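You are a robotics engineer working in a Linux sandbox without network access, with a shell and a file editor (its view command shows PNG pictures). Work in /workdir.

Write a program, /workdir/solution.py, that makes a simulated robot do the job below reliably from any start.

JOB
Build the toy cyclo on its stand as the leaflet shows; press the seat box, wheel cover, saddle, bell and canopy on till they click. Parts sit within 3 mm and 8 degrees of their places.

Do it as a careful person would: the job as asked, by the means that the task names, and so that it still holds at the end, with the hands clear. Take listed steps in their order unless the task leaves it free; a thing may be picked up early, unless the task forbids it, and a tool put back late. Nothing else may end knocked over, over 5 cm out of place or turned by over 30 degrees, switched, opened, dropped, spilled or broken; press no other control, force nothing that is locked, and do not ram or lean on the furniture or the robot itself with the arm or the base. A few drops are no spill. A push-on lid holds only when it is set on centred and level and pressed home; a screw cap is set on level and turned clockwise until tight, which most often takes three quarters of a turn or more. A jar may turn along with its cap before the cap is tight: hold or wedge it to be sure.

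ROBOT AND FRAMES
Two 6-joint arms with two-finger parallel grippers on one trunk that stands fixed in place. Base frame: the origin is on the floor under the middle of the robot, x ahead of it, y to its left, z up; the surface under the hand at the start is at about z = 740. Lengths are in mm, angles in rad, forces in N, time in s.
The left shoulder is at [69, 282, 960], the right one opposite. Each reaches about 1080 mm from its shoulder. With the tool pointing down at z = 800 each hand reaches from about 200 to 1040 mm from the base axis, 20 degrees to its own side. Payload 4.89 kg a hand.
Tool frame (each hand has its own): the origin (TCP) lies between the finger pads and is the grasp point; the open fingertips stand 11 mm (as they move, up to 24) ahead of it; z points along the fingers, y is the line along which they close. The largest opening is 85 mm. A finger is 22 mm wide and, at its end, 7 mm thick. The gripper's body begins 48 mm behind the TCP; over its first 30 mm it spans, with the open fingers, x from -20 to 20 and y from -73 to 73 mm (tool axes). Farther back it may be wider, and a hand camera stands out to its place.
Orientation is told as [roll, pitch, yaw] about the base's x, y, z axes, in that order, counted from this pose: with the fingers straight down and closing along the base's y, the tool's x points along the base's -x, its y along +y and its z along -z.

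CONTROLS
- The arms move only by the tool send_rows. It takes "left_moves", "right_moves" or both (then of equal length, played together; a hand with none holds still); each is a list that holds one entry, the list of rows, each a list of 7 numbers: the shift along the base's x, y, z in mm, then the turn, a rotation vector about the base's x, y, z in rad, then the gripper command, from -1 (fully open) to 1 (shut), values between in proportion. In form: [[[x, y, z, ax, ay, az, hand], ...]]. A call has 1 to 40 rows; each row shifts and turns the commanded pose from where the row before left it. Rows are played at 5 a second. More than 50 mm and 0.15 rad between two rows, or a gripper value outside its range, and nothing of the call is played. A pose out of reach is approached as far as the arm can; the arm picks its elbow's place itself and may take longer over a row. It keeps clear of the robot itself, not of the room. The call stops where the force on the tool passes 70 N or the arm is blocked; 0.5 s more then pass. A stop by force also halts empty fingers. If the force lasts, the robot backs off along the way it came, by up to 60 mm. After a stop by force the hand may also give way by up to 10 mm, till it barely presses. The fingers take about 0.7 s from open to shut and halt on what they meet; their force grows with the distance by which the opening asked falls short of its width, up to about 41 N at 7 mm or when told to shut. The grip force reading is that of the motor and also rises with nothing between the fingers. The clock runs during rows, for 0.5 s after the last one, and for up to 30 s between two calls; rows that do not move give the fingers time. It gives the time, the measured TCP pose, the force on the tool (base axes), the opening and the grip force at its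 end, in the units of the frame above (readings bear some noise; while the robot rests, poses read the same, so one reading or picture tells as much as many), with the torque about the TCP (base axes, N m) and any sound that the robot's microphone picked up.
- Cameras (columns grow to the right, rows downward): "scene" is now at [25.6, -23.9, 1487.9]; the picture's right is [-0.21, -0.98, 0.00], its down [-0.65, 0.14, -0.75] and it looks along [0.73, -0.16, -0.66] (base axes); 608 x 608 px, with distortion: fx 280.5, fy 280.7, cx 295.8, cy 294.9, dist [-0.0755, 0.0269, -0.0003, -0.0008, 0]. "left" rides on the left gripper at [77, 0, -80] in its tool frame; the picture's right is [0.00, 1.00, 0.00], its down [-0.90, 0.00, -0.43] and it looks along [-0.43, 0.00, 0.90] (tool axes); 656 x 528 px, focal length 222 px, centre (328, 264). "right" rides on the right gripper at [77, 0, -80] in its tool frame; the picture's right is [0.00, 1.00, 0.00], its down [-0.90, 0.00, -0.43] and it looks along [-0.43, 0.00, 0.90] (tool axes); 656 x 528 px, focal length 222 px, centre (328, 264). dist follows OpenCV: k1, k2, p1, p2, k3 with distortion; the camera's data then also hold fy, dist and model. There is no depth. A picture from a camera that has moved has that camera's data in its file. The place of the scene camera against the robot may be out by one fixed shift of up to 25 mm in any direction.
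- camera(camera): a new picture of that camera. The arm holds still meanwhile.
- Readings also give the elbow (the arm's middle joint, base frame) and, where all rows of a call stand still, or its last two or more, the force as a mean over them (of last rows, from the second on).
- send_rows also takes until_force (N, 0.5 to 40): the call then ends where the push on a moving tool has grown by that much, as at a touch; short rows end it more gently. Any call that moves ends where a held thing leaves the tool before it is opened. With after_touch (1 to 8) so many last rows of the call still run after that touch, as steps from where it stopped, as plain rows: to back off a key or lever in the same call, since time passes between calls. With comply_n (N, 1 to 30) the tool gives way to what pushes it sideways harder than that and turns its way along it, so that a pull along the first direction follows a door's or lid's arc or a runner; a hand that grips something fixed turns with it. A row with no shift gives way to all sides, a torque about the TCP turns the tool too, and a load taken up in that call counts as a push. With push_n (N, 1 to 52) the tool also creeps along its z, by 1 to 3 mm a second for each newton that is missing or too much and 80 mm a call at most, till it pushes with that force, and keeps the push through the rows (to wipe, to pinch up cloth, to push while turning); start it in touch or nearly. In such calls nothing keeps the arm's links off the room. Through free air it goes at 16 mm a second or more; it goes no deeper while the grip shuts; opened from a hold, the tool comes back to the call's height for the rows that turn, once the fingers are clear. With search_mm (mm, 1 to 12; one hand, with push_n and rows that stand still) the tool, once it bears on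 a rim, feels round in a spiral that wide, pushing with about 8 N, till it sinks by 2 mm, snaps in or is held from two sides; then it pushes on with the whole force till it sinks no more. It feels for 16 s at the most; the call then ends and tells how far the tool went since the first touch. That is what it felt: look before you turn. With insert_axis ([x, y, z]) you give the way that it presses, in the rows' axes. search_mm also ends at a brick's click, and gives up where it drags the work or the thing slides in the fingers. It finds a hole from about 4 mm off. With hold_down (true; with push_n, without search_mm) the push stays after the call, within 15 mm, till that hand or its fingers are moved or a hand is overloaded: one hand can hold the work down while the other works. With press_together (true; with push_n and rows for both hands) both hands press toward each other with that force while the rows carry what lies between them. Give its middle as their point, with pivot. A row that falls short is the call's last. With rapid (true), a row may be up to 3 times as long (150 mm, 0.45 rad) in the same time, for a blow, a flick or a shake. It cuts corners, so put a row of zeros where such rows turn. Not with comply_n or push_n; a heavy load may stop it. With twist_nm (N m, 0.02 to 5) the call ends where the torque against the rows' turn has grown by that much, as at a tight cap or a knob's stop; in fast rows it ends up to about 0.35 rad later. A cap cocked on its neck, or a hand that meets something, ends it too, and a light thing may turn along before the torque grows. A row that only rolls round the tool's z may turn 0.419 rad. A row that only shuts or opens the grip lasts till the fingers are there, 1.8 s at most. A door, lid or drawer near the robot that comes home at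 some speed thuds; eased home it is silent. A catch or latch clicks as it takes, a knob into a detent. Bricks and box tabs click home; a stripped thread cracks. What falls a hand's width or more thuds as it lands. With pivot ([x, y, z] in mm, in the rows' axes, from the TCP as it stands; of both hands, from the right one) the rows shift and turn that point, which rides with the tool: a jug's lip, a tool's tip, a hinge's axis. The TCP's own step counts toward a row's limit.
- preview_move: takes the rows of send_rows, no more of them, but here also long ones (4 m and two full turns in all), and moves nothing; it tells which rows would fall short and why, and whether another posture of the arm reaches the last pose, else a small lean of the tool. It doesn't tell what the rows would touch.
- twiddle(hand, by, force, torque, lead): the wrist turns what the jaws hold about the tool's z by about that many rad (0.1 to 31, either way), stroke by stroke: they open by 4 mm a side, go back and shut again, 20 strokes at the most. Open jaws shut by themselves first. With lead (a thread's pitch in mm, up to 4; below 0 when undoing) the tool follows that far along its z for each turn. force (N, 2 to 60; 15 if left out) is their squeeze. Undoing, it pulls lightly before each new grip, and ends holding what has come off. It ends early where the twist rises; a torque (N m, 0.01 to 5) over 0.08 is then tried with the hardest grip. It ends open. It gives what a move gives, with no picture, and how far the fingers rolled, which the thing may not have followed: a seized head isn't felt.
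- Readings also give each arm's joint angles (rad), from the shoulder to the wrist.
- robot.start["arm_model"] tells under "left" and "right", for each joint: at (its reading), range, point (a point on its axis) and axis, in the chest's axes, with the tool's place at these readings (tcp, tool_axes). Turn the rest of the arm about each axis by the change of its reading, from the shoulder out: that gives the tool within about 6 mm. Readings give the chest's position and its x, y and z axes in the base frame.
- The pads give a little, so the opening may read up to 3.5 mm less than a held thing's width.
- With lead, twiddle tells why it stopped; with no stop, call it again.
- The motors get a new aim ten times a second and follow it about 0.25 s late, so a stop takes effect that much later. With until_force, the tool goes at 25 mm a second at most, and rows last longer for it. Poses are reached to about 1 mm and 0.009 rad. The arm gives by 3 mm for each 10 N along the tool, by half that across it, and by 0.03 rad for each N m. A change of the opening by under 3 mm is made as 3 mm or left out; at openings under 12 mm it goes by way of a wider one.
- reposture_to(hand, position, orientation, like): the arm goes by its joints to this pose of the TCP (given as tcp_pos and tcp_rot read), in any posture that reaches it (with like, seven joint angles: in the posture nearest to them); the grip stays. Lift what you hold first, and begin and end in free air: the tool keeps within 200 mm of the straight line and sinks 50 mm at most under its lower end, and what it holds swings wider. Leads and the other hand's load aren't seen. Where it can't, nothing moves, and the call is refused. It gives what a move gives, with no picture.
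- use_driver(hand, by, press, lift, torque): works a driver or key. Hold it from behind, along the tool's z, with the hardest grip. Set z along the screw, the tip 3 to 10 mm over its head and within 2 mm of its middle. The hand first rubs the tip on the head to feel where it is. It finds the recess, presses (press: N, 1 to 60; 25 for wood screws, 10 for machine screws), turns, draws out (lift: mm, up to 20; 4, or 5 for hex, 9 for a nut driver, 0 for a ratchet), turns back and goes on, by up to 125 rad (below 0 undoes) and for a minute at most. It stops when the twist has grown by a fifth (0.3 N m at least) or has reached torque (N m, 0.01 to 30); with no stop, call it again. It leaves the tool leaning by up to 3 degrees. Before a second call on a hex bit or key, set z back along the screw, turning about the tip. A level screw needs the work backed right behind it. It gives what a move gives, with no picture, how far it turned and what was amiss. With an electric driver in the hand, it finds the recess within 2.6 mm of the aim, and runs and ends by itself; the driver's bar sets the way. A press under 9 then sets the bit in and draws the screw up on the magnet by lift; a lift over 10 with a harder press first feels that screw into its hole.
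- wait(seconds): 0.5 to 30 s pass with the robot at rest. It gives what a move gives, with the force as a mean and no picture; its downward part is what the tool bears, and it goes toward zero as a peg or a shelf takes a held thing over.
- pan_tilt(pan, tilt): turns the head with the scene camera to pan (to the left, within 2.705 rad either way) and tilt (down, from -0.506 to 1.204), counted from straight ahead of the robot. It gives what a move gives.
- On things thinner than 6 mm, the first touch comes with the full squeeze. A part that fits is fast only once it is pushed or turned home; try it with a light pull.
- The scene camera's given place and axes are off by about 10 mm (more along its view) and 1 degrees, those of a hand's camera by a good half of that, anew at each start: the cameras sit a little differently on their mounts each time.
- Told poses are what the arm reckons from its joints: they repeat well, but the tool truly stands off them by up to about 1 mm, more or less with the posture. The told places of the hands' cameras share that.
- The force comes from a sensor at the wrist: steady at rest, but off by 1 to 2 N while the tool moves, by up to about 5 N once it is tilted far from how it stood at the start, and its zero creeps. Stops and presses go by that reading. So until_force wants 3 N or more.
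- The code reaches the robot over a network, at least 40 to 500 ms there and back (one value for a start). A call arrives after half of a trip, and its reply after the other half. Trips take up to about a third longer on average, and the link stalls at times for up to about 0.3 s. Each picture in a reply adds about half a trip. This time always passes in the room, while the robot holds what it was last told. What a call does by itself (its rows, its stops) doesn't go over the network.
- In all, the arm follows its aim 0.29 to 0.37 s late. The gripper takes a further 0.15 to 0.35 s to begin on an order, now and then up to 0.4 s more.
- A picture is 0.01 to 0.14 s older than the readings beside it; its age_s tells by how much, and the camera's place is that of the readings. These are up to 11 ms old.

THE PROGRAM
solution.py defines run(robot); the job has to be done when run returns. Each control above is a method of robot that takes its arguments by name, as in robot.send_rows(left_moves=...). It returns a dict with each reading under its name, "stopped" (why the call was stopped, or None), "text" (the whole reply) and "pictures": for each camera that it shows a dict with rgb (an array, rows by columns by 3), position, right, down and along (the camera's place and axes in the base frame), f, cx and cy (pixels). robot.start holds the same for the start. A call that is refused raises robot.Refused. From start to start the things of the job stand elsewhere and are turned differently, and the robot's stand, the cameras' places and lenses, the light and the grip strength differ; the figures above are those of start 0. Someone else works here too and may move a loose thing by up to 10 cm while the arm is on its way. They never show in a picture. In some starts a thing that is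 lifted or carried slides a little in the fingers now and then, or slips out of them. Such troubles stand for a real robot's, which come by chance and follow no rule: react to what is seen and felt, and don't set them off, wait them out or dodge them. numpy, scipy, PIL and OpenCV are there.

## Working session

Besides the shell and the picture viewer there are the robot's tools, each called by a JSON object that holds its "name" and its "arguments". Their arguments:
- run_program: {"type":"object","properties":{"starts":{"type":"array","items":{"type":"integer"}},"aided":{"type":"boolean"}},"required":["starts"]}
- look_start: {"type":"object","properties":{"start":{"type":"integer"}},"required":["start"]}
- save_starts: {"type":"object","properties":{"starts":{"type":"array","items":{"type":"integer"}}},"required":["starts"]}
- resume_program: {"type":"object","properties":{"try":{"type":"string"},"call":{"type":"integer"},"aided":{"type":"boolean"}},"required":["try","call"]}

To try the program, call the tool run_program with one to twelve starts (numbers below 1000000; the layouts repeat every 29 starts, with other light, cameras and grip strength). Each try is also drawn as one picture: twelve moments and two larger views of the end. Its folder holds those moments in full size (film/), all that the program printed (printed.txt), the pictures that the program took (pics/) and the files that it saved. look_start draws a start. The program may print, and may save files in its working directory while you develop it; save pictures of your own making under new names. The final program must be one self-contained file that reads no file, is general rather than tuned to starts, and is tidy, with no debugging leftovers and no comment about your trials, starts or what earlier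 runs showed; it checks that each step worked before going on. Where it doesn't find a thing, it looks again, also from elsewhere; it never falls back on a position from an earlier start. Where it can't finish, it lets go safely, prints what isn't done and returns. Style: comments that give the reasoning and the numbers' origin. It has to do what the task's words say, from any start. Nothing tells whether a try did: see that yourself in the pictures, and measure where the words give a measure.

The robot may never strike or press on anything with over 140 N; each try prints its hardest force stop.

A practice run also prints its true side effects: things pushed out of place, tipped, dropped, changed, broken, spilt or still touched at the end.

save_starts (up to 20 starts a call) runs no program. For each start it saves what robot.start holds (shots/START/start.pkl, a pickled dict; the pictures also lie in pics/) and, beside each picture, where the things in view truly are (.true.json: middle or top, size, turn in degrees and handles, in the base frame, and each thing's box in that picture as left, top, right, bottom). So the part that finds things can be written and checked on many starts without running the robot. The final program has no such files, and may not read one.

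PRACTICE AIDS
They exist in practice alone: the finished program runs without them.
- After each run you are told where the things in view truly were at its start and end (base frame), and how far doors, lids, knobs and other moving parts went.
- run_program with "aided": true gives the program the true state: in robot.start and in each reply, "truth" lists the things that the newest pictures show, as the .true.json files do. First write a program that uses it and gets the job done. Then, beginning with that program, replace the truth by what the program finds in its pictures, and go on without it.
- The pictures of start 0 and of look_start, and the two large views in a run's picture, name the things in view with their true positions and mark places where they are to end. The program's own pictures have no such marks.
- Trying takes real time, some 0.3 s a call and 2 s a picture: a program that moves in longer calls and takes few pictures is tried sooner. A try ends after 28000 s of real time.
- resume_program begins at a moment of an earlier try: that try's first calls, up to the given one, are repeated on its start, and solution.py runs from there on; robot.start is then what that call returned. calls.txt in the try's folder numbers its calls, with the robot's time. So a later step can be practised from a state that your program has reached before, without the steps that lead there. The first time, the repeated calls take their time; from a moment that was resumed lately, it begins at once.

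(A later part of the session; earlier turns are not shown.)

View /workdir/v/a.png

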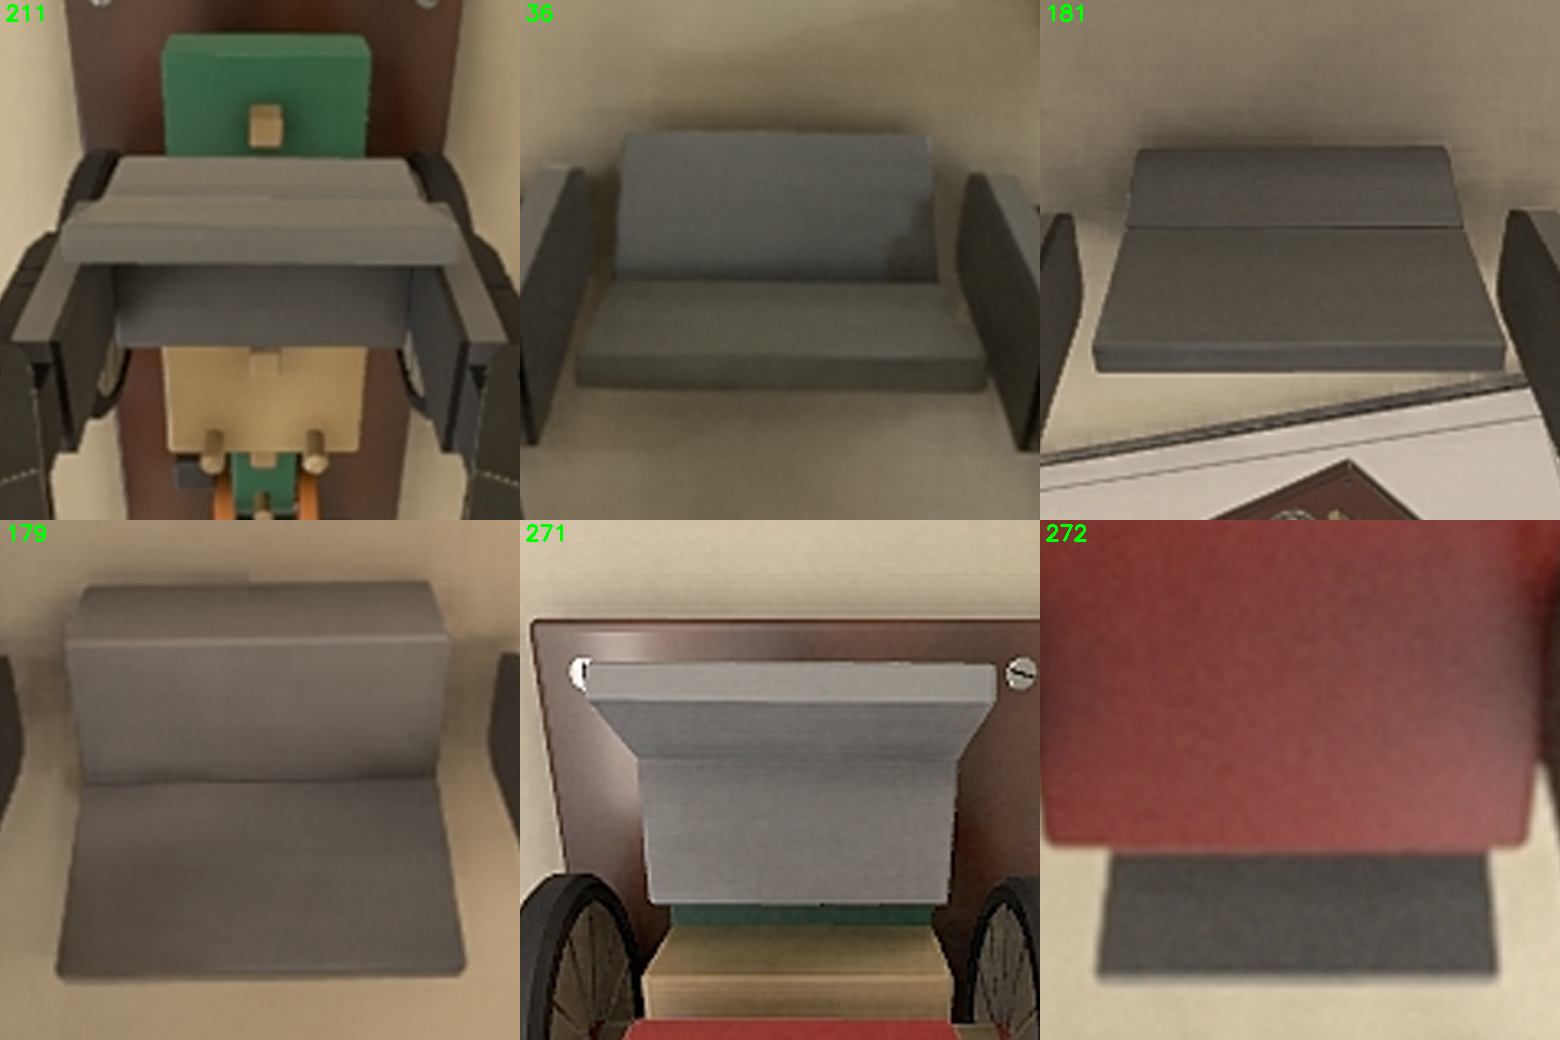

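```bash
cd /workdir && ls && wc -l src/*.py && cat mk.sh && cat src/a_geom.py src/b_paint.py src/c_parts.py
```

```text
ba.py
ba2.py
ba3.py
chk.py
col.py
colours.pkl
cov.py
cov_d0.txt
cov_d1.txt
cov_n0.txt
cov_n1.txt
dev.py
e1.py
e2.py
ed1.py
ed2.py
ex.py
ex0.py
fit8.pkl
layouts.pkl
lib0.py
lib1.py
lk.py
lp.py
lv.py
mk.sh
models.py
mont.py
o1.txt
o2.txt
p.out
p1.py
p2.py
p3.py
p4.py
p5.py
pics
poses29.pkl
poses32.pkl
poses34.pkl
poses36.pkl
poses37.pkl
poses40.pkl
poses42.pkl
poses45.pkl
poses51.pkl
poses52.pkl
r1.py
r2.py
r3.py
r4.py
r5.py
res.py
runs
sb.py
shots
solution.py
src
src_old
src_v1
src_v2
src_v3
src_v4
src_v5
st.pkl
st2.pkl
start0
sv.py
sv2.py
t1.py
t10.py
t11.py
t12.py
t13.py
t14.py
t15.py
t16.py
t17.py
t18.py
t19.py
t2.py
t20.py
t21.py
t22.py
t23.py
t24.py
t25.py
t26.py
t27.py
t3.py
t4.py
t5.py
t6.py
t7.py
t8.py
t9.py
tab.py
tv.py
v
   232 src/a_geom.py
    14 src/b_paint.py
   159 src/c_parts.py
   228 src/d_vision.py
   268 src/e_find.py
   162 src/f_arm.py
   219 src/g_plan.py
   719 src/h_job.py
   101 src/z_dev.py
  2102 total
#!/bin/sh
cd /workdir; if [ "$1" = final ]; then cat src/[a-y]_*.py > solution.py; else cat src/[a-z]_*.py > solution.py; fi; python3 -c "import ast;ast.parse(open('solution.py').read())"; wc -l solution.py
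import functools
import itertools
import re
from typing import NamedTuple

import cv2
import numpy as np
from scipy.spatial import ConvexHull, cKDTree
from scipy.spatial.transform import Rotation

# ----------------------------------------------------------------------------
# Poses: 4 x 4 matrices, mm and rad
# ----------------------------------------------------------------------------

X, Y, Z = np.eye(3)
TOOL_DOWN = np.diag([-1.0, 1.0, -1.0])  # the tool's axes at roll = pitch = yaw = 0
DEG = np.pi / 180


def rot(vector):
    return cv2.Rodrigues(np.asarray(vector, float))[0]


def rotvec(matrix):
    return Rotation.from_matrix(matrix[:3, :3]).as_rotvec()


def swing_onto(a, b):
    """The shortest turn that lays direction a onto b."""
    return Rotation.align_vectors([b], [a])[0].as_matrix()


def pose(position=(0, 0, 0), axes=np.eye(3)):
    T = np.eye(4)
    T[:3, :3], T[:3, 3] = axes, position
    return T


def inv(T):
    return pose(-T[:3, :3].T @ T[:3, 3], T[:3, :3].T)


def apply(T, points):
    return np.asarray(points, float) @ T[:3, :3].T + T[:3, 3]


def shifted(T, by):
    return pose(T[:3, 3] + by, T[:3, :3])


def turned(T, vector, about):
    R = rot(vector)
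    return pose(about + R @ (T[:3, 3] - about), R @ T[:3, :3])


def between(A, B, share):
    turn = rotvec(B[:3, :3] @ A[:3, :3].T)
    return pose(A[:3, 3] + share * (B[:3, 3] - A[:3, 3]), rot(share * turn) @ A[:3, :3])


def gap(A, B):
    """Distance and angle between two poses."""
    return norm(A[:3, 3] - B[:3, 3]), norm(rotvec(A[:3, :3] @ B[:3, :3].T))


def norm(v):
    return np.linalg.norm(v, axis=-1)


def unit(v):
    return v / np.maximum(norm(v), 1e-9)[..., None]


def dot(a, b):
    return (a * b).sum(-1)


# ----------------------------------------------------------------------------
# Shapes: unions of convex solids
# ----------------------------------------------------------------------------

class Solid:
    """The convex body between two polygons with equally many corners."""

    def __init__(self, ring_a, ring_b, paint, bevel=0.5):
        a, b = np.array(ring_a, float), np.array(ring_b, float)
        n = len(a)
        self.corners = np.vstack([a, b])
        self.middle = self.corners.mean(0)
        self.low, self.high = self.corners.min(0), self.corners.max(0)
        self.paint, self.bevel = paint, bevel
        i = np.arange(n)
        j = (i + 1) % n
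        caps = [np.cross(r - r.mean(0), r[j] - r.mean(0)).sum(0) for r in (a, b)]
        normals = unit(np.vstack([np.cross(b[j] - a[i], b[i] - a[j]), caps]))
        on_face = np.vstack([a, a[:1], b[:1]])
        self.normals = normals * np.sign(dot(normals, on_face - self.middle))[:, None]
        self.offsets = dot(self.normals, on_face)
        self.faces = [[k, m, n + m, n + k] for k, m in zip(i, j)] + [list(i), list(n + i)]
        # Each edge: its two corners and its two faces.
        self.edges = np.vstack([np.c_[i, j, i, 0 * i + n], np.c_[n + i, n + j, i, 0 * i + n + 1],
                                np.c_[j, n + j, i, j]])

    def depth(self, points):
        """About the distance of points from the solid; below 0 inside."""
        return (self.normals @ points.T - self.offsets[:, None]).max(0)


def prism(outline, axis, start, end, paint, bevel=0.5):
    """An outline, given in the two other axes, drawn out along axis 0, 1 or 2."""
    outline = np.array(outline, float)
    return Solid(np.insert(outline, axis, start, 1), np.insert(outline, axis, end, 1), paint, bevel)


def box(x0, x1, y0, y1, z0, z1, paint, bevel=0.5):
    return prism([(x0, y0), (x1, y0), (x1, y1), (x0, y1)], 2, z0, z1, paint, bevel)


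def circle(u, v, radius, sides):
    angle = (np.arange(sides) + 0.5) * 2 * np.pi / sides
    return np.c_[u + radius * np.cos(angle), v + radius * np.sin(angle)]


def rod(axis, u, v, radius, start, end, paint, bevel=0.4, sides=16):
    return prism(circle(u, v, radius, sides), axis, start, end, paint, bevel)


class Shape:
    """Solids with sample points along their edges and over their skin."""

    def __init__(self, solids, step=1.5):
        self.solids = solids
        self.corners = np.vstack([s.corners for s in solids])
        self.low, self.high = self.corners.min(0), self.corners.max(0)
        self.middle = (self.low + self.high) / 2
        self.radius = norm(self.corners - self.middle).max()
        self.weight_at = np.average([s.middle for s in solids], 0, [ConvexHull(s.corners).volume for s in solids])
        self.lows = np.array([s.low for s in solids])
        self.highs = np.array([s.high for s in solids])
        self._sample_edges(step)
        self._sample_skin(2 * step)
        self.points = np.vstack([self.skin, self.edge_point[::2]])

    def depth(self, points):
        return np.min([s.depth(points) for s in self.solids], axis=0)

    def _sample_edges(self, step):
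        rows, first = [], 0
        for s in self.solids:
            length = norm(s.corners[s.edges[:, 0]] - s.corners[s.edges[:, 1]])
            for (a, b, f, g), size in zip(s.edges, length):
                count = max(1, round(size / step))
                rows += [(first + a, first + b, (k + 0.5) / count, size / count, s.bevel,
                          *s.normals[f], *s.normals[g]) for k in range(count)]
            first += len(s.corners)
        rows = np.array(rows)
        a, b = self.corners[rows[:, 0].astype(int)], self.corners[rows[:, 1].astype(int)]
        points = a + rows[:, 2:3] * (b - a)
        keep = self.depth(points) > -0.05
        rows = rows[keep]
        self.edge_point, self.edge_way = points[keep], unit(b - a)[keep]
        self.edge_length, self.edge_bevel = rows[:, 3], rows[:, 4]
        self.edge_face_a, self.edge_face_b = rows[:, 5:8], rows[:, 8:11]

    def _sample_skin(self, step):
        """Points spread evenly by area, without those buried in another solid."""
        rows = []
        for s in self.solids:
            face, tri = zip(*[(k, (f[0], f[m], f[m + 1]))
                              for k, f in enumerate(s.faces) for m in range(1, len(f) - 1)])
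            a, b, c = s.corners[np.array(tri).T]
            area = np.cumsum(norm(np.cross(b - a, c - a)) / 2)
            count = max(6, round(area[-1] / step ** 2))
            k = np.arange(count) + 0.5
            pick = np.searchsorted(area, k / count * area[-1])
            u, v = k * 0.754878 % 1, k * 0.569840 % 1  # the R2 low-discrepancy sequence
            u, v = np.where(u + v > 1, 1 - u, u), np.where(u + v > 1, 1 - v, v)
            points = a[pick] + u[:, None] * (b - a)[pick] + v[:, None] * (c - a)[pick]
            rows.append(np.c_[points, s.normals[np.array(face)[pick]],
                              np.full(count, area[-1] / count), np.full(count, PAINT[s.paint])])
        rows = np.vstack(rows)
        rows = rows[self.depth(rows[:, :3] + 0.05 * rows[:, 3:6]) > 0]
        self.skin, self.skin_normal = rows[:, :3], rows[:, 3:6]
        self.skin_area, self.skin_paint = rows[:, 6], rows[:, 7].astype(int)


def within(points, low, high):
    x, y, z = points.T
    return points[(x > low[0]) & (x < high[0]) & (y > low[1]) & (y < high[1]) & (z > low[2]) & (z < high[2])]


def clearance(solids, T, points, enough=30.0):
    """How far the points stay from the solids at pose T."""
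    local, least = np.asfortranarray(apply(inv(T), points)), enough  # by columns, they are sifted much faster
    for s in solids:
        near = within(local, s.low - least, s.high + least)
        if len(near):
            least = min(least, s.depth(near).min())
    return least


def cast(eye, rays, bodies):
    """The first hit of unit rays on (shape, pose) bodies: distance, body, paint and normal."""
    count = len(rays)
    far, owner = np.full(count, np.inf), np.full(count, -1)
    paint, normal = np.full(count, PAINT["table"]), np.zeros((count, 3))
    for index, (shape, T) in enumerate(bodies):
        origin = apply(inv(T), eye)
        to_middle = shape.middle - origin
        local = rays @ T[:3, :3]
        near = np.flatnonzero(to_middle @ to_middle - (local @ to_middle) ** 2 < shape.radius ** 2)
        if not len(near):
            continue
        local = np.where(np.abs(local[near]) < 1e-9, 1e-9, local[near])
        enter, leave = np.full((len(shape.solids), len(near)), 0.0), np.inf
        for axis in range(3):  # the solids' bounding boxes sort out most rays
            t0 = np.outer(shape.lows[:, axis] - origin[axis], 1 / local[:, axis])
            t1 = np.outer(shape.highs[:, axis] - origin[axis], 1 / local[:, axis])
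            enter, leave = np.maximum(enter, np.minimum(t0, t1)), np.minimum(leave, np.maximum(t0, t1))
        for s, through in zip(shape.solids, enter <= leave):
            k = np.flatnonzero(through)
            if not len(k):
                continue
            slope = local[k] @ s.normals.T
            t = (s.offsets - s.normals @ origin) / np.where(np.abs(slope) < 1e-9, 1e-9, slope)
            entries = np.where(slope <= -1e-9, t, -np.inf)
            face, t_in = entries.argmax(1), entries.max(1)
            hit = (t_in > 0) & (t_in <= np.where(slope > -1e-9, t, np.inf).min(1)) & (t_in < far[near[k]])
            k = near[k[hit]]
            far[k], owner[k], paint[k] = t_in[hit], index, PAINT[s.paint]
            normal[k] = s.normals[face[hit]] @ T[:3, :3].T
    return far, owner, paint, normal


# How each paint differs from the table top in a picture: in log brightness, log red/green
# and log green/blue (medians over the kit), and how far gloss spreads it toward plain grey.
PAINTS = {
    "table": (-0.08, 0.0, 0.0, 0.03), "green": (-0.73, -0.5, 0.09, 0.16), "blue": (-0.53, -0.38, -0.53, 0.13),
    "red": (-0.65, 0.7, -0.05, 0.24), "yellow": (-0.53, 0.15, 0.85, 0.18), "gold": (-0.69, 0.21, 0.74, 0.25),
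    "orange": (-0.64, 0.45, 0.51, 0.14), "wood": (-0.41, 0.11, 0.2, 0.06), "brown": (-1.0, 0.17, -0.06, 0.11),
    "grey": (-0.5, -0.04, -0.12, 0.04), "black": (-1.3, -0.03, -0.12, 0.05), "cream": (-0.05, 0.0, 0.0, 0.03),
    "steel": (-0.45, -0.02, -0.08, 0.04), "paper": (0.15, -0.03, -0.12, 0.04), "hand": (-1.3, -0.03, -0.12, 0.05),
    "spokes": (-0.3, 0.0, 0.0, 0.03),
}
PAINT = {name: index for index, name in enumerate(PAINTS)}
TINTS, GLOSS = np.split(np.array(list(PAINTS.values())), [3], axis=1)


# ----------------------------------------------------------------------------
# The kit, as measured on the parts. Every part is drawn as it sits on the
# cyclo: x toward the rear, z up, its underside (or its axle) at z = 0.
# ----------------------------------------------------------------------------

TABLE_Z = 740.0
PEG_HEIGHT = 10.0


def peg(x, y, z, radius=3.0):
    shaft, tip = circle(x, y, radius, 16), circle(x, y, radius - 1.2, 16)
    return [prism(shaft, 2, z, z + 7.9, "wood", 0),
            Solid(np.insert(shaft, 2, z + 7.9, 1), np.insert(tip, 2, z + 9.4, 1), "wood", 0)]


def square_peg(x, z):
    return [box(x - 3.8, x + 3.8, -3.8, 3.8, z, z + PEG_HEIGHT, "wood", 0.8)]


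def grooved_bar(x0, x1, y0, y1, groove):
    return [box(x0, groove - 3.7, y0, y1, 0, 15.9, "green"),
            box(groove - 3.7, groove + 3.7, y0, y1, 0, 7.6, "green"),
            box(groove + 3.7, x1, y0, y1, 0, 15.9, "green")]


def wheel(y):
    return [rod(1, 0, 0, 39.9, y - 4.6, y + 4.6, "black", 1.5, 48),
            rod(1, 0, 0, 33.5, y - 4.65, y + 4.65, "spokes", 0, 32),
            rod(1, 0, 0, 6.5, y - 6, y + 6, "red")]


def arch(radius, start, corners):
    """The wheel cover's outline; its centre lies 5 mm below the cover's foot."""
    angle = np.linspace(start, np.pi - start, corners)
    return np.c_[radius * np.cos(angle), radius * np.sin(angle) - 5]


def mirrored(half):
    return half + [(x, -y) for x, y in half[::-1]]


def bell_ring(radius, z):
    return np.insert(circle(0, 0, radius, 24), 2, z, 1)


def leaflet_panel(y0, y1, up0, up1, lift, paint):
    """A patch of the leaflet, which leans back by 30.4 degrees from its lower edge."""
    lean = pose(axes=rot(-30.4 * DEG * Y))
    corners = box(-3 if lift == 0 else 0, lift, y0, y1, up0, up1, paint).corners
    return Solid(apply(lean, corners[:4]), apply(lean, corners[4:]), paint, 0)


STAND = Shape(
    [box(-49.3, 294.4, -64.3, 64.3, 0, 12, "brown", 1.5), box(-6.6, 6.6, -21.8, 21.8, 12, 43.8, "wood", 0.8),
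     box(165.3, 178.7, -8.7, 8.7, 12, 43.8, "wood", 0.8)] + peg(0, 0, 43.8, 4.7) + peg(172, 0, 43.8)
    + [rod(2, x, y, 3.5, 12, 12.8, "steel") for x in (-38, 283) for y in (-52, 52)], step=2.0)
RACK = Shape(
    [box(-20, 20, -115, 145, 0, 3.8, "wood")]
    + [box(x0, x1, y - half, y + half, z0, z1, "wood")
       for y, half in ((-85, 9), (-13, 4), (13, 4), (84, 5), (126, 5))
       for x0, x1, z0, z1 in ((-12, 12, 3.8, 42.6), (-12, -3.7, 42.6, 49.6), (3.7, 12, 42.6, 49.6))], step=2.0)
LEAFLET = Shape([leaflet_panel(-210, 210, 3, 303, 0, "paper"),
                 leaflet_panel(10, 193, 19, 88, 0.2, "brown")], step=5.0)

SHAPES = {
    "stand": STAND, "rack": RACK, "leaflet": LEAFLET,
    "frame": Shape(
        grooved_bar(-75, 38, -26.9, 26.9, 0) + grooved_bar(38, 142, -10.9, 10.9, 105)
        + [box(142, 152, -19.9, 19.9, 0, 15.9, "green")]
        + grooved_bar(152, 228, 8.1, 19.9, 195) + grooved_bar(152, 228, -19.9, -8.1, 195)
        + square_peg(-57, 15.9) + square_peg(62, 15.9)
        + [s for x, y in ((-20, 0), (24, 14), (24, -14), (93, 0), (117, 0), (175, -14), (215, 14))
           for s in peg(x, y, 15.9)]),
    "single wheel": Shape(wheel(0) + [rod(1, 0, 0, 2.9, -20, 20, "steel")]),
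    "pedal crank": Shape(
        [rod(1, 0, 0, 13.9, 12, 18, "orange", 0.5, 32), rod(1, 0, 0, 13.9, -18, -12, "orange", 0.5, 32),
         rod(1, 0, 0, 2.9, -12, 12, "steel"),
         box(8.2, 19.8, 18, 33.8, -2.7, 2.7, "black", 1), box(-19.8, -8.2, -33.8, -18, -2.7, 2.7, "black", 1)]),
    "front wheel pair": Shape(
        wheel(50) + wheel(-50) + [rod(1, 0, 0, 2.9, -28.5, 28.5, "steel"),
                                  rod(1, 0, 0, 5.9, 28.5, 44, "wood"), rod(1, 0, 0, 5.9, -44, -28.5, "wood")]),
    "wheel cover": Shape(
        [prism(arch(47.25, 0.106, 21), 1, 20.7, 23.4, "blue", 0),
         prism(arch(47.25, 0.106, 21), 1, -23.4, -20.7, "blue", 0),
         prism(arch(47.5, 0.59, 17), 1, -20.7, 20.7, "blue", 0),
         box(-30, 30, 7.5, 20.7, 0, 21.4, "blue"), box(-30, 30, -20.7, -7.5, 0, 21.4, "blue")]),
    "seat box": Shape([box(-33.8, 33.8, -26.8, 26.8, 0, 27.8, "wood")] + square_peg(-8, 27.8)
                      + peg(27, 14, 27.8) + peg(27, -14, 27.8)),
    "footrest": Shape([box(-15.9, 15.9, -26.8, 26.8, 0, 15.9, "grey"),
                       prism([(-15.8, 15.9), (-9.1, 15.9), (-19.4, 40.3), (-23.8, 37.5)], 1, -26.8, 26.8, "grey")]),
    "saddle": Shape([box(-18.9, 18.9, -9.9, 9.9, 0, 13.8, "wood"), rod(2, 0, 0, 5, 13.8, 56.3, "wood", 0),
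                     prism(mirrored([(-23.8, 5.2), (8.7, 14.6), (15.4, 13.9), (19.4, 8.8)]),
                           2, 56.3, 67.5, "brown", 1.5)]),
    "seat pad": Shape([box(-24.8, 24.8, -24.8, 24.8, 0, 16.9, "red", 1.5)]),
    "handlebar": Shape([box(-9.9, 9.9, -9.9, 9.9, 0, 79.9, "yellow", 1), rod(1, 0, 72, 4, -24, 24, "steel"),
                        rod(1, 0, 72, 5, 24, 42, "black"), rod(1, 0, 72, 5, -42, -24, "black")] + peg(0, 0, 79.9)),
    "bell": Shape([Solid(bell_ring(*a), bell_ring(*b), "gold", 0) for a, b in
                   itertools.pairwise([(9, 0), (9, 11.5), (8, 14.6), (4.5, 16.4)])], step=1.0),
    "backrest": Shape([box(-6.9, 6.9, -26.9, 26.9, 0, 79.8, "wood"), box(-11.8, -6.9, -22.7, 22.7, 22.3, 65, "red", 1.5)]
                      + peg(0, 14, 79.8) + peg(0, -14, 79.8)),
    "canopy": Shape(
        [box(-41, 41, -27, 27, 16.3, 19, "cream"), box(-41, 41, 23.9, 26.9, 0, 16.3, "red"),
         box(-41, 41, -26.9, -23.9, 0, 16.3, "red"), box(-41, -38, -23.9, 23.9, 0, 16.3, "red"),
         box(27, 41, -23.9, 23.9, 0, 16.3, "cream")]
        + [box(x - 4, x + 4, -26, 26, 19, 19.1, "red", 0) for x in (-30, -12, 6, 24)]),
}

# Where the turning parts hang in their rack. Their axles come to rest turned by 15 degrees.
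AXLE_AT_REST = rot(-15 * DEG * Y)
IN_RACK = {name: pose((0, y, 45.7), AXLE_AT_REST)
           for name, y in (("single wheel", 0), ("pedal crank", -85), ("front wheel pair", 105))}
SHAPES["loaded rack"] = Shape(RACK.solids + [Solid(*np.split(apply(T, s.corners), 2), s.paint, s.bevel)
                                             for name, T in IN_RACK.items() for s in SHAPES[name].solids], step=2.0)

# The turns that leave a part as it looks: so many about z, and any about a round part's axis.
SAME_AFTER = {name: [pose(axes=rot(2 * np.pi * k / count * Z)) for k in range(count)] for name, count in
              (dict.fromkeys(SHAPES, 1) | dict.fromkeys(["wheel cover", "handlebar", *IN_RACK], 2)
               | {"seat pad": 4, "bell": 12}).items()}
ROUND = {"bell": Z, "single wheel": Y, "front wheel pair": Y}

# The leaflet's steps in order, with each part's place on the cyclo (origin: the frame's
# underside below the front axle). Within a step the leaflet leaves the order free.
PLACES = {
    "frame": (0, 0, 0),
    "front wheel pair": (0, 0, 10.5), "pedal crank": (105, 0, 10.5), "single wheel": (195, 0, 10.5),
    "seat box": (2, 0, 16), "wheel cover": (195, 0, 16),
    "footrest": (-57, 0, 16), "saddle": (105, 0, 16),
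    "seat pad": (-6, 0, 44), "handlebar": (62, 0, 16),
    "bell": (62, 0, 96), "backrest": (29, 0, 44),
    "canopy": (-5, 0, 124),
}
SITS_ON = dict.fromkeys(PLACES, "frame") | {
    "frame": "stand", "seat pad": "seat box", "backrest": "seat box", "bell": "handlebar", "canopy": "backrest"}
CYCLO_ON_STAND = np.array([40, 0, 44])
# The parts that click, each with the point of its top that lies over its pegs.
CLICKING = {"seat box": (9.5, 0, 27.8), "wheel cover": (0, 0, 42.5), "saddle": (0, 0, 67.5),
            "bell": (0, 0, 16.4), "canopy": (34, 0, 19)}


def likeness(name, poses, T):
    """The cosines of the angles between T and a part at these poses, after each of SAME_AFTER."""
    turns = np.array([T[:3, :3].T @ poses[..., :3, :3] @ same[:3, :3] for same in SAME_AFTER[name]])
    return turns @ ROUND[name] @ ROUND[name] if name in ROUND else (np.einsum("...ii", turns) - 1) / 2


def most_alike(name, T, U):
    """Of the poses in which a part looks as at T, the one that is turned most like U."""
    T = T @ SAME_AFTER[name][likeness(name, T, U).argmax()]
    if name in ROUND:
        return pose(T[:3, 3], swing_onto(U[:3, :3] @ ROUND[name], T[:3, :3] @ ROUND[name]) @ U[:3, :3])
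    return T


def offset(name, T, U):
    """The distance between a part's middles at two poses, and the angle between them."""
    T, middle = most_alike(name, T, U), SHAPES[name].middle
    return norm(apply(T, middle) - apply(U, middle)), gap(T, U)[1]
```

```bash
cd /workdir && cat src/d_vision.py
```

```text
# ----------------------------------------------------------------------------
# Pictures and edge fitting
# ----------------------------------------------------------------------------

def tint(rgb):
    """Log brightness and two log colour ratios: light and colour cast only add to them."""
    r, g, b = np.moveaxis(np.log(np.asarray(rgb, np.float32) + 12), -1, 0)
    return np.stack([(r + g + b) / 3, r - g, g - b], -1)


GAMMA = 2.2  # of the pictures; edges blur in linear light
EDGE_WEIGHTS = np.array([0.45, 1.3, 1.0], np.float32)  # shadows change brightness, not colour
CREASE_STEP = (0.12, 0, 0)  # two faces of one paint differ by about a quarter in brightness
# What lies behind a border may be in the thing's shadow: its loss of log brightness, and the trust in that.
SHADES = ((0, 1), (0.35, 0.8), (0.7, 0.8))


class View:
    """One picture with its camera. mount: told camera axes -> true ones."""

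    def __init__(self, picture, side=None):
        self.rgb = picture["rgb"].astype(np.float32)
        self.light = 255 * (self.rgb / 255) ** GAMMA
        self.tints = tint(cv2.GaussianBlur(self.rgb, (0, 0), 0.7))
        axes = np.array([picture["right"], picture["down"], picture["along"]]).T
        self.told = pose(picture["position"], Rotation.from_matrix(axes).as_matrix())
        self.f = np.array([picture["f"], picture.get("fy", picture["f"])])
        self.centre = np.array([picture["cx"], picture["cy"]]) - 0.5
        self.dist = np.array(picture.get("dist", np.zeros(5)), float)
        self.side, self.mount, self.hand = side, np.eye(4), []

    @property
    def camera(self):
        return self.told @ self.mount

    def pixels(self, local):
        """Pixels of points given in the camera's axes."""
        xy = local[..., :2] / np.maximum(local[..., 2:], 1e-3)
        if self.dist.any():
            k1, k2, p1, p2, k3 = self.dist
            x, y = xy[..., 0], xy[..., 1]
            r2 = np.minimum(x * x + y * y, 4.0)
            radial = 1 + r2 * (k1 + r2 * (k2 + r2 * k3))
            xy = np.stack([x * radial + 2 * p1 * x * y + p2 * (r2 + 2 * x * x),
                           y * radial + 2 * p2 * x * y + p1 * (r2 + 2 * y * y)], -1)
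        return xy * self.f + self.centre

    def project(self, points):
        return self.pixels(apply(inv(self.camera), points))

    def rays(self, pixels):
        xy = (pixels - self.centre) / self.f
        if self.dist.any():
            xy = cv2.undistortPoints(xy.reshape(-1, 1, 2), np.eye(3), self.dist).reshape(xy.shape)
        return unit(np.c_[xy, np.ones(len(xy))]) @ self.camera[:3, :3].T

    def inside(self, pixels, margin=3):
        size = np.array(self.rgb.shape[1::-1])
        return ((pixels > margin) & (pixels < size - 1 - margin)).all(-1)


def sample(image, pixels):
    pixels = pixels.astype(np.float32)
    return cv2.remap(image, pixels[..., 0], pixels[..., 1], cv2.INTER_LINEAR,
                     borderMode=cv2.BORDER_REPLICATE)


def outline(view, shape, T, others, spacing=2.5):
    """The visible borders that a shape would show at pose T.

    Gives per border point: its place on the shape, the way across it in the
    picture (toward the farther side), the step in tint that is due there, and
    whether it is a mere crease between like paints, which shows by its shading alone.
    """
    to_camera = inv(view.camera) @ T
    eye = inv(to_camera)[:3, 3]
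    sight = shape.edge_point - eye
    front_a, front_b = dot(shape.edge_face_a, sight) < 0, dot(shape.edge_face_b, sight) < 0
    bend = dot(shape.edge_face_a, shape.edge_face_b)
    rim = front_a != front_b
    k = np.flatnonzero(rim | (front_a & front_b & (bend < 0.8)))
    points, way = shape.edge_point[k], shape.edge_way[k]
    local = apply(to_camera, points)
    at = view.pixels(local)
    along = view.pixels(apply(to_camera, points + 0.1 * way)) - at
    # A rounded edge shows its rim a little inside of the sharp one.
    faces = shape.edge_face_a[k] + shape.edge_face_b[k]
    out = unit(np.cross(way, sight[k]))
    out *= np.sign(dot(out, faces))[:, None]
    points = points + (rim[k] * shape.edge_bevel[k])[:, None] * (out - faces / (1 + bend[k])[:, None])
    # Thin the samples out to one for every few pixels of border.
    share = np.minimum(norm(along) * 10 * shape.edge_length[k] / spacing, 1)
    keep = (local[:, 2] > 15) & view.inside(at) & (k * 0.618034 % 1 < share)
    points, at, along, distance = points[keep], at[keep], unit(along[keep]), norm(local[keep])
    across = np.c_[-along[:, 1], along[:, 0]]
    if not len(points):
        return points, across, points, np.zeros(0, bool)
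    rays = view.rays(np.vstack([at + d * across for d in (-2.2, -0.9, 0, 0.9, 2.2)]))
    far, owner, paint, normal = cast(view.camera[:3, 3], rays, [(shape, T)] + others + view.hand)
    far, owner, paint, normal = far.reshape(5, -1), owner.reshape(5, -1), paint.reshape(5, -1), normal.reshape(5, -1, 3)
    due = (TINTS[paint[3]] - TINTS[paint[1]]) * EDGE_WEIGHTS
    crease = norm(due) < 0.1
    way = np.where(far[3] >= far[1], 1, -1)[:, None]
    across, due = way * across, way * due
    due[crease] = CREASE_STEP
    keep = ((far[2] > distance - 2) & (paint[0] == paint[1]) & (paint[3] == paint[4])
            & ((owner[1] == 0) | (owner[3] == 0)) & (paint != PAINT["hand"]).all(0)
            & ~(crease & (dot(normal[1], normal[3]) > 0.6)))
    return points[keep], across[keep], due[keep], crease[keep]


def find_edges(view, at, across, due, crease, reach):
    """Searches across each border point for its step: pixel and clearness (0 to 1)."""
    t = np.arange(-reach - 1, reach + 1.01, 0.5)
    profile = sample(view.tints, at[:, None] + t[:, None] * across[:, None]) * EDGE_WEIGHTS
    step = profile[:, 4:] - profile[:, :-4]
    t = t[2:-2]
    response = 0
    for shade, trust in SHADES:
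        shaded = due - np.outer(~crease, shade * EDGE_WEIGHTS[0] * X)
        along = dot(step, unit(shaded)[:, None])
        along[crease] = np.abs(along[crease])  # either face may be the brighter one
        along *= np.clip(along / (norm(step) + 1e-6), 0, 1)  # steps of another colour count less
        response = np.maximum(response, trust * along / (0.5 * np.maximum(norm(shaded), CREASE_STEP[0])[:, None]))
    strength = np.minimum(response, 1.5)
    peak = np.zeros_like(response, bool)
    peak[:, 1:-1] = (response[:, 1:-1] >= response[:, :-2]) & (response[:, 1:-1] > response[:, 2:])
    score = np.where(peak, strength * np.exp(-0.5 * (t / reach) ** 2), 0)
    best = score.argmax(1)
    clear = np.where(score.max(1) > 0, np.clip(strength[np.arange(len(at)), best], 0, 1), 0)
    found = at + t[best][:, None] * across
    # The logarithm draws a blurred edge to its dark side, so the fine place is the
    # centroid of the step in the plain values, with brightness again counting less.
    u = np.arange(-2, 2.01, 0.5)
    for _ in range(2):
        values = sample(view.light, found[:, None] + u[:, None] * across[:, None])
        rise = values[:, -2:].mean(1) - values[:, :2].mean(1)
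        grey = unit(values.mean(1))
        rise -= (0.85 * ~crease * dot(rise, grey))[:, None] * grey
        slope = np.maximum(dot(np.diff(values, axis=1), rise[:, None]), 0) ** 2
        found += (slope @ (u[1:] - 0.25) / (slope.sum(1) + 1e-6))[:, None] * across
    return found, clear


class Freedom:
    """A rigid motion that a fit may give to the named bodies, or to the cameras of some views.

    shift and turn are the spreads expected along and about the frame's axes.
    """

    def __init__(self, moves, shift, turn, frame=None):
        self.moves, self.frame = moves, frame
        self.spread = np.r_[np.broadcast_to(shift, 3), np.broadcast_to(turn, 3)] + 1e-6
        self.amount = np.zeros(6)

    @property
    def motion(self):
        return pose(self.amount[:3], rot(self.amount[3:]))


class Support:
    """How well the pictures bear out a body's borders."""

    def __init__(self):
        self.borders = self.matched = self.evidence = 0.0

    def add(self, matched, crease):
        self.borders += (~crease).sum()
        self.matched += matched[~crease].sum()
        self.evidence += (matched - 0.4).sum()  # by chance, some 0.2 to 0.3 of the points match

    @property
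    def share(self):
        return self.matched / max(self.borders, 1)


def fit(views, poses, freedoms, reaches=(6, 3, 2)):
    """Moves bodies and cameras till the bodies' borders lie on the pictures' edges.

    Gives the new poses and the support of each body that was free. reaches are the
    pixels searched on either side of a border in each round.
    """
    start, poses, mounts = poses, dict(poses), [view.mount for view in views]
    cameras_free = any(f.frame is None for f in freedoms)
    names = [n for n in poses if cameras_free or any(n in f.moves for f in freedoms)]
    spread = np.concatenate([f.spread for f in freedoms])
    for reach in reaches:
        borders = []
        for view, name in itertools.product(views, names):
            others = [(SHAPES[n], T) for n, T in poses.items() if n != name]
            points, across, due, crease = outline(view, SHAPES[name], poses[name], others)
            if len(points) > 3:
                at = view.project(apply(poses[name], points))
                borders.append((view, name, points, across, crease, *find_edges(view, at, across, due, crease, reach)))
        for _ in range(4):
            amounts = np.concatenate([f.amount for f in freedoms])
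            normal, pull = np.diag(spread ** -2), amounts / spread ** 2
            support = {name: Support() for name in names}
            for view, name, points, across, crease, found, clear in borders:
                world = apply(poses[name], points)
                local = apply(inv(view.camera), world)
                miss = dot(view.pixels(local) - found, across)
                slope = across * view.f / local[:, 2:]
                slope = np.c_[slope, -dot(slope, local[:, :2]) / local[:, 2]] @ view.camera[:3, :3].T
                jacobian = np.zeros((len(miss), len(spread)))
                for k, f in enumerate(freedoms):
                    if name in f.moves or view in f.moves:
                        frame, sign = (view.camera, -1) if f.frame is None else (f.frame, 1)
                        lever = np.cross(world - frame[:3, 3], slope)
                        jacobian[:, 6 * k:6 * k + 6] = sign * np.c_[slope @ frame[:3, :3], lever @ frame[:3, :3]]
                # An edge is found to 0.4 px; those of one body in one picture share an error of 0.06 px and 0.07 mm.
                weight = clear ** 2 * np.where(crease, 0.3, 1) / (1 + (miss / (0.25 * reach)) ** 2)
                weight /= 0.4 ** 2 + (0.06 ** 2 + (0.07 * view.f[0] / local[:, 2]) ** 2) * len(miss)
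                normal += jacobian.T @ (jacobian * weight[:, None])
                pull += jacobian.T @ (weight * miss)
                support[name].add(clear * np.exp(-0.5 * (miss / 0.8) ** 2), crease)
            for f, change in zip(freedoms, np.linalg.solve(normal, pull).reshape(-1, 6)):
                f.amount = f.amount - change
            for name in names:
                poses[name] = start[name]
                for f in freedoms:
                    if name in f.moves:
                        poses[name] = f.frame @ f.motion @ inv(f.frame) @ poses[name]
            for view, mount in zip(views, mounts):
                view.mount = functools.reduce(np.matmul, [f.motion for f in freedoms if view in f.moves], mount)
    return poses, support
```

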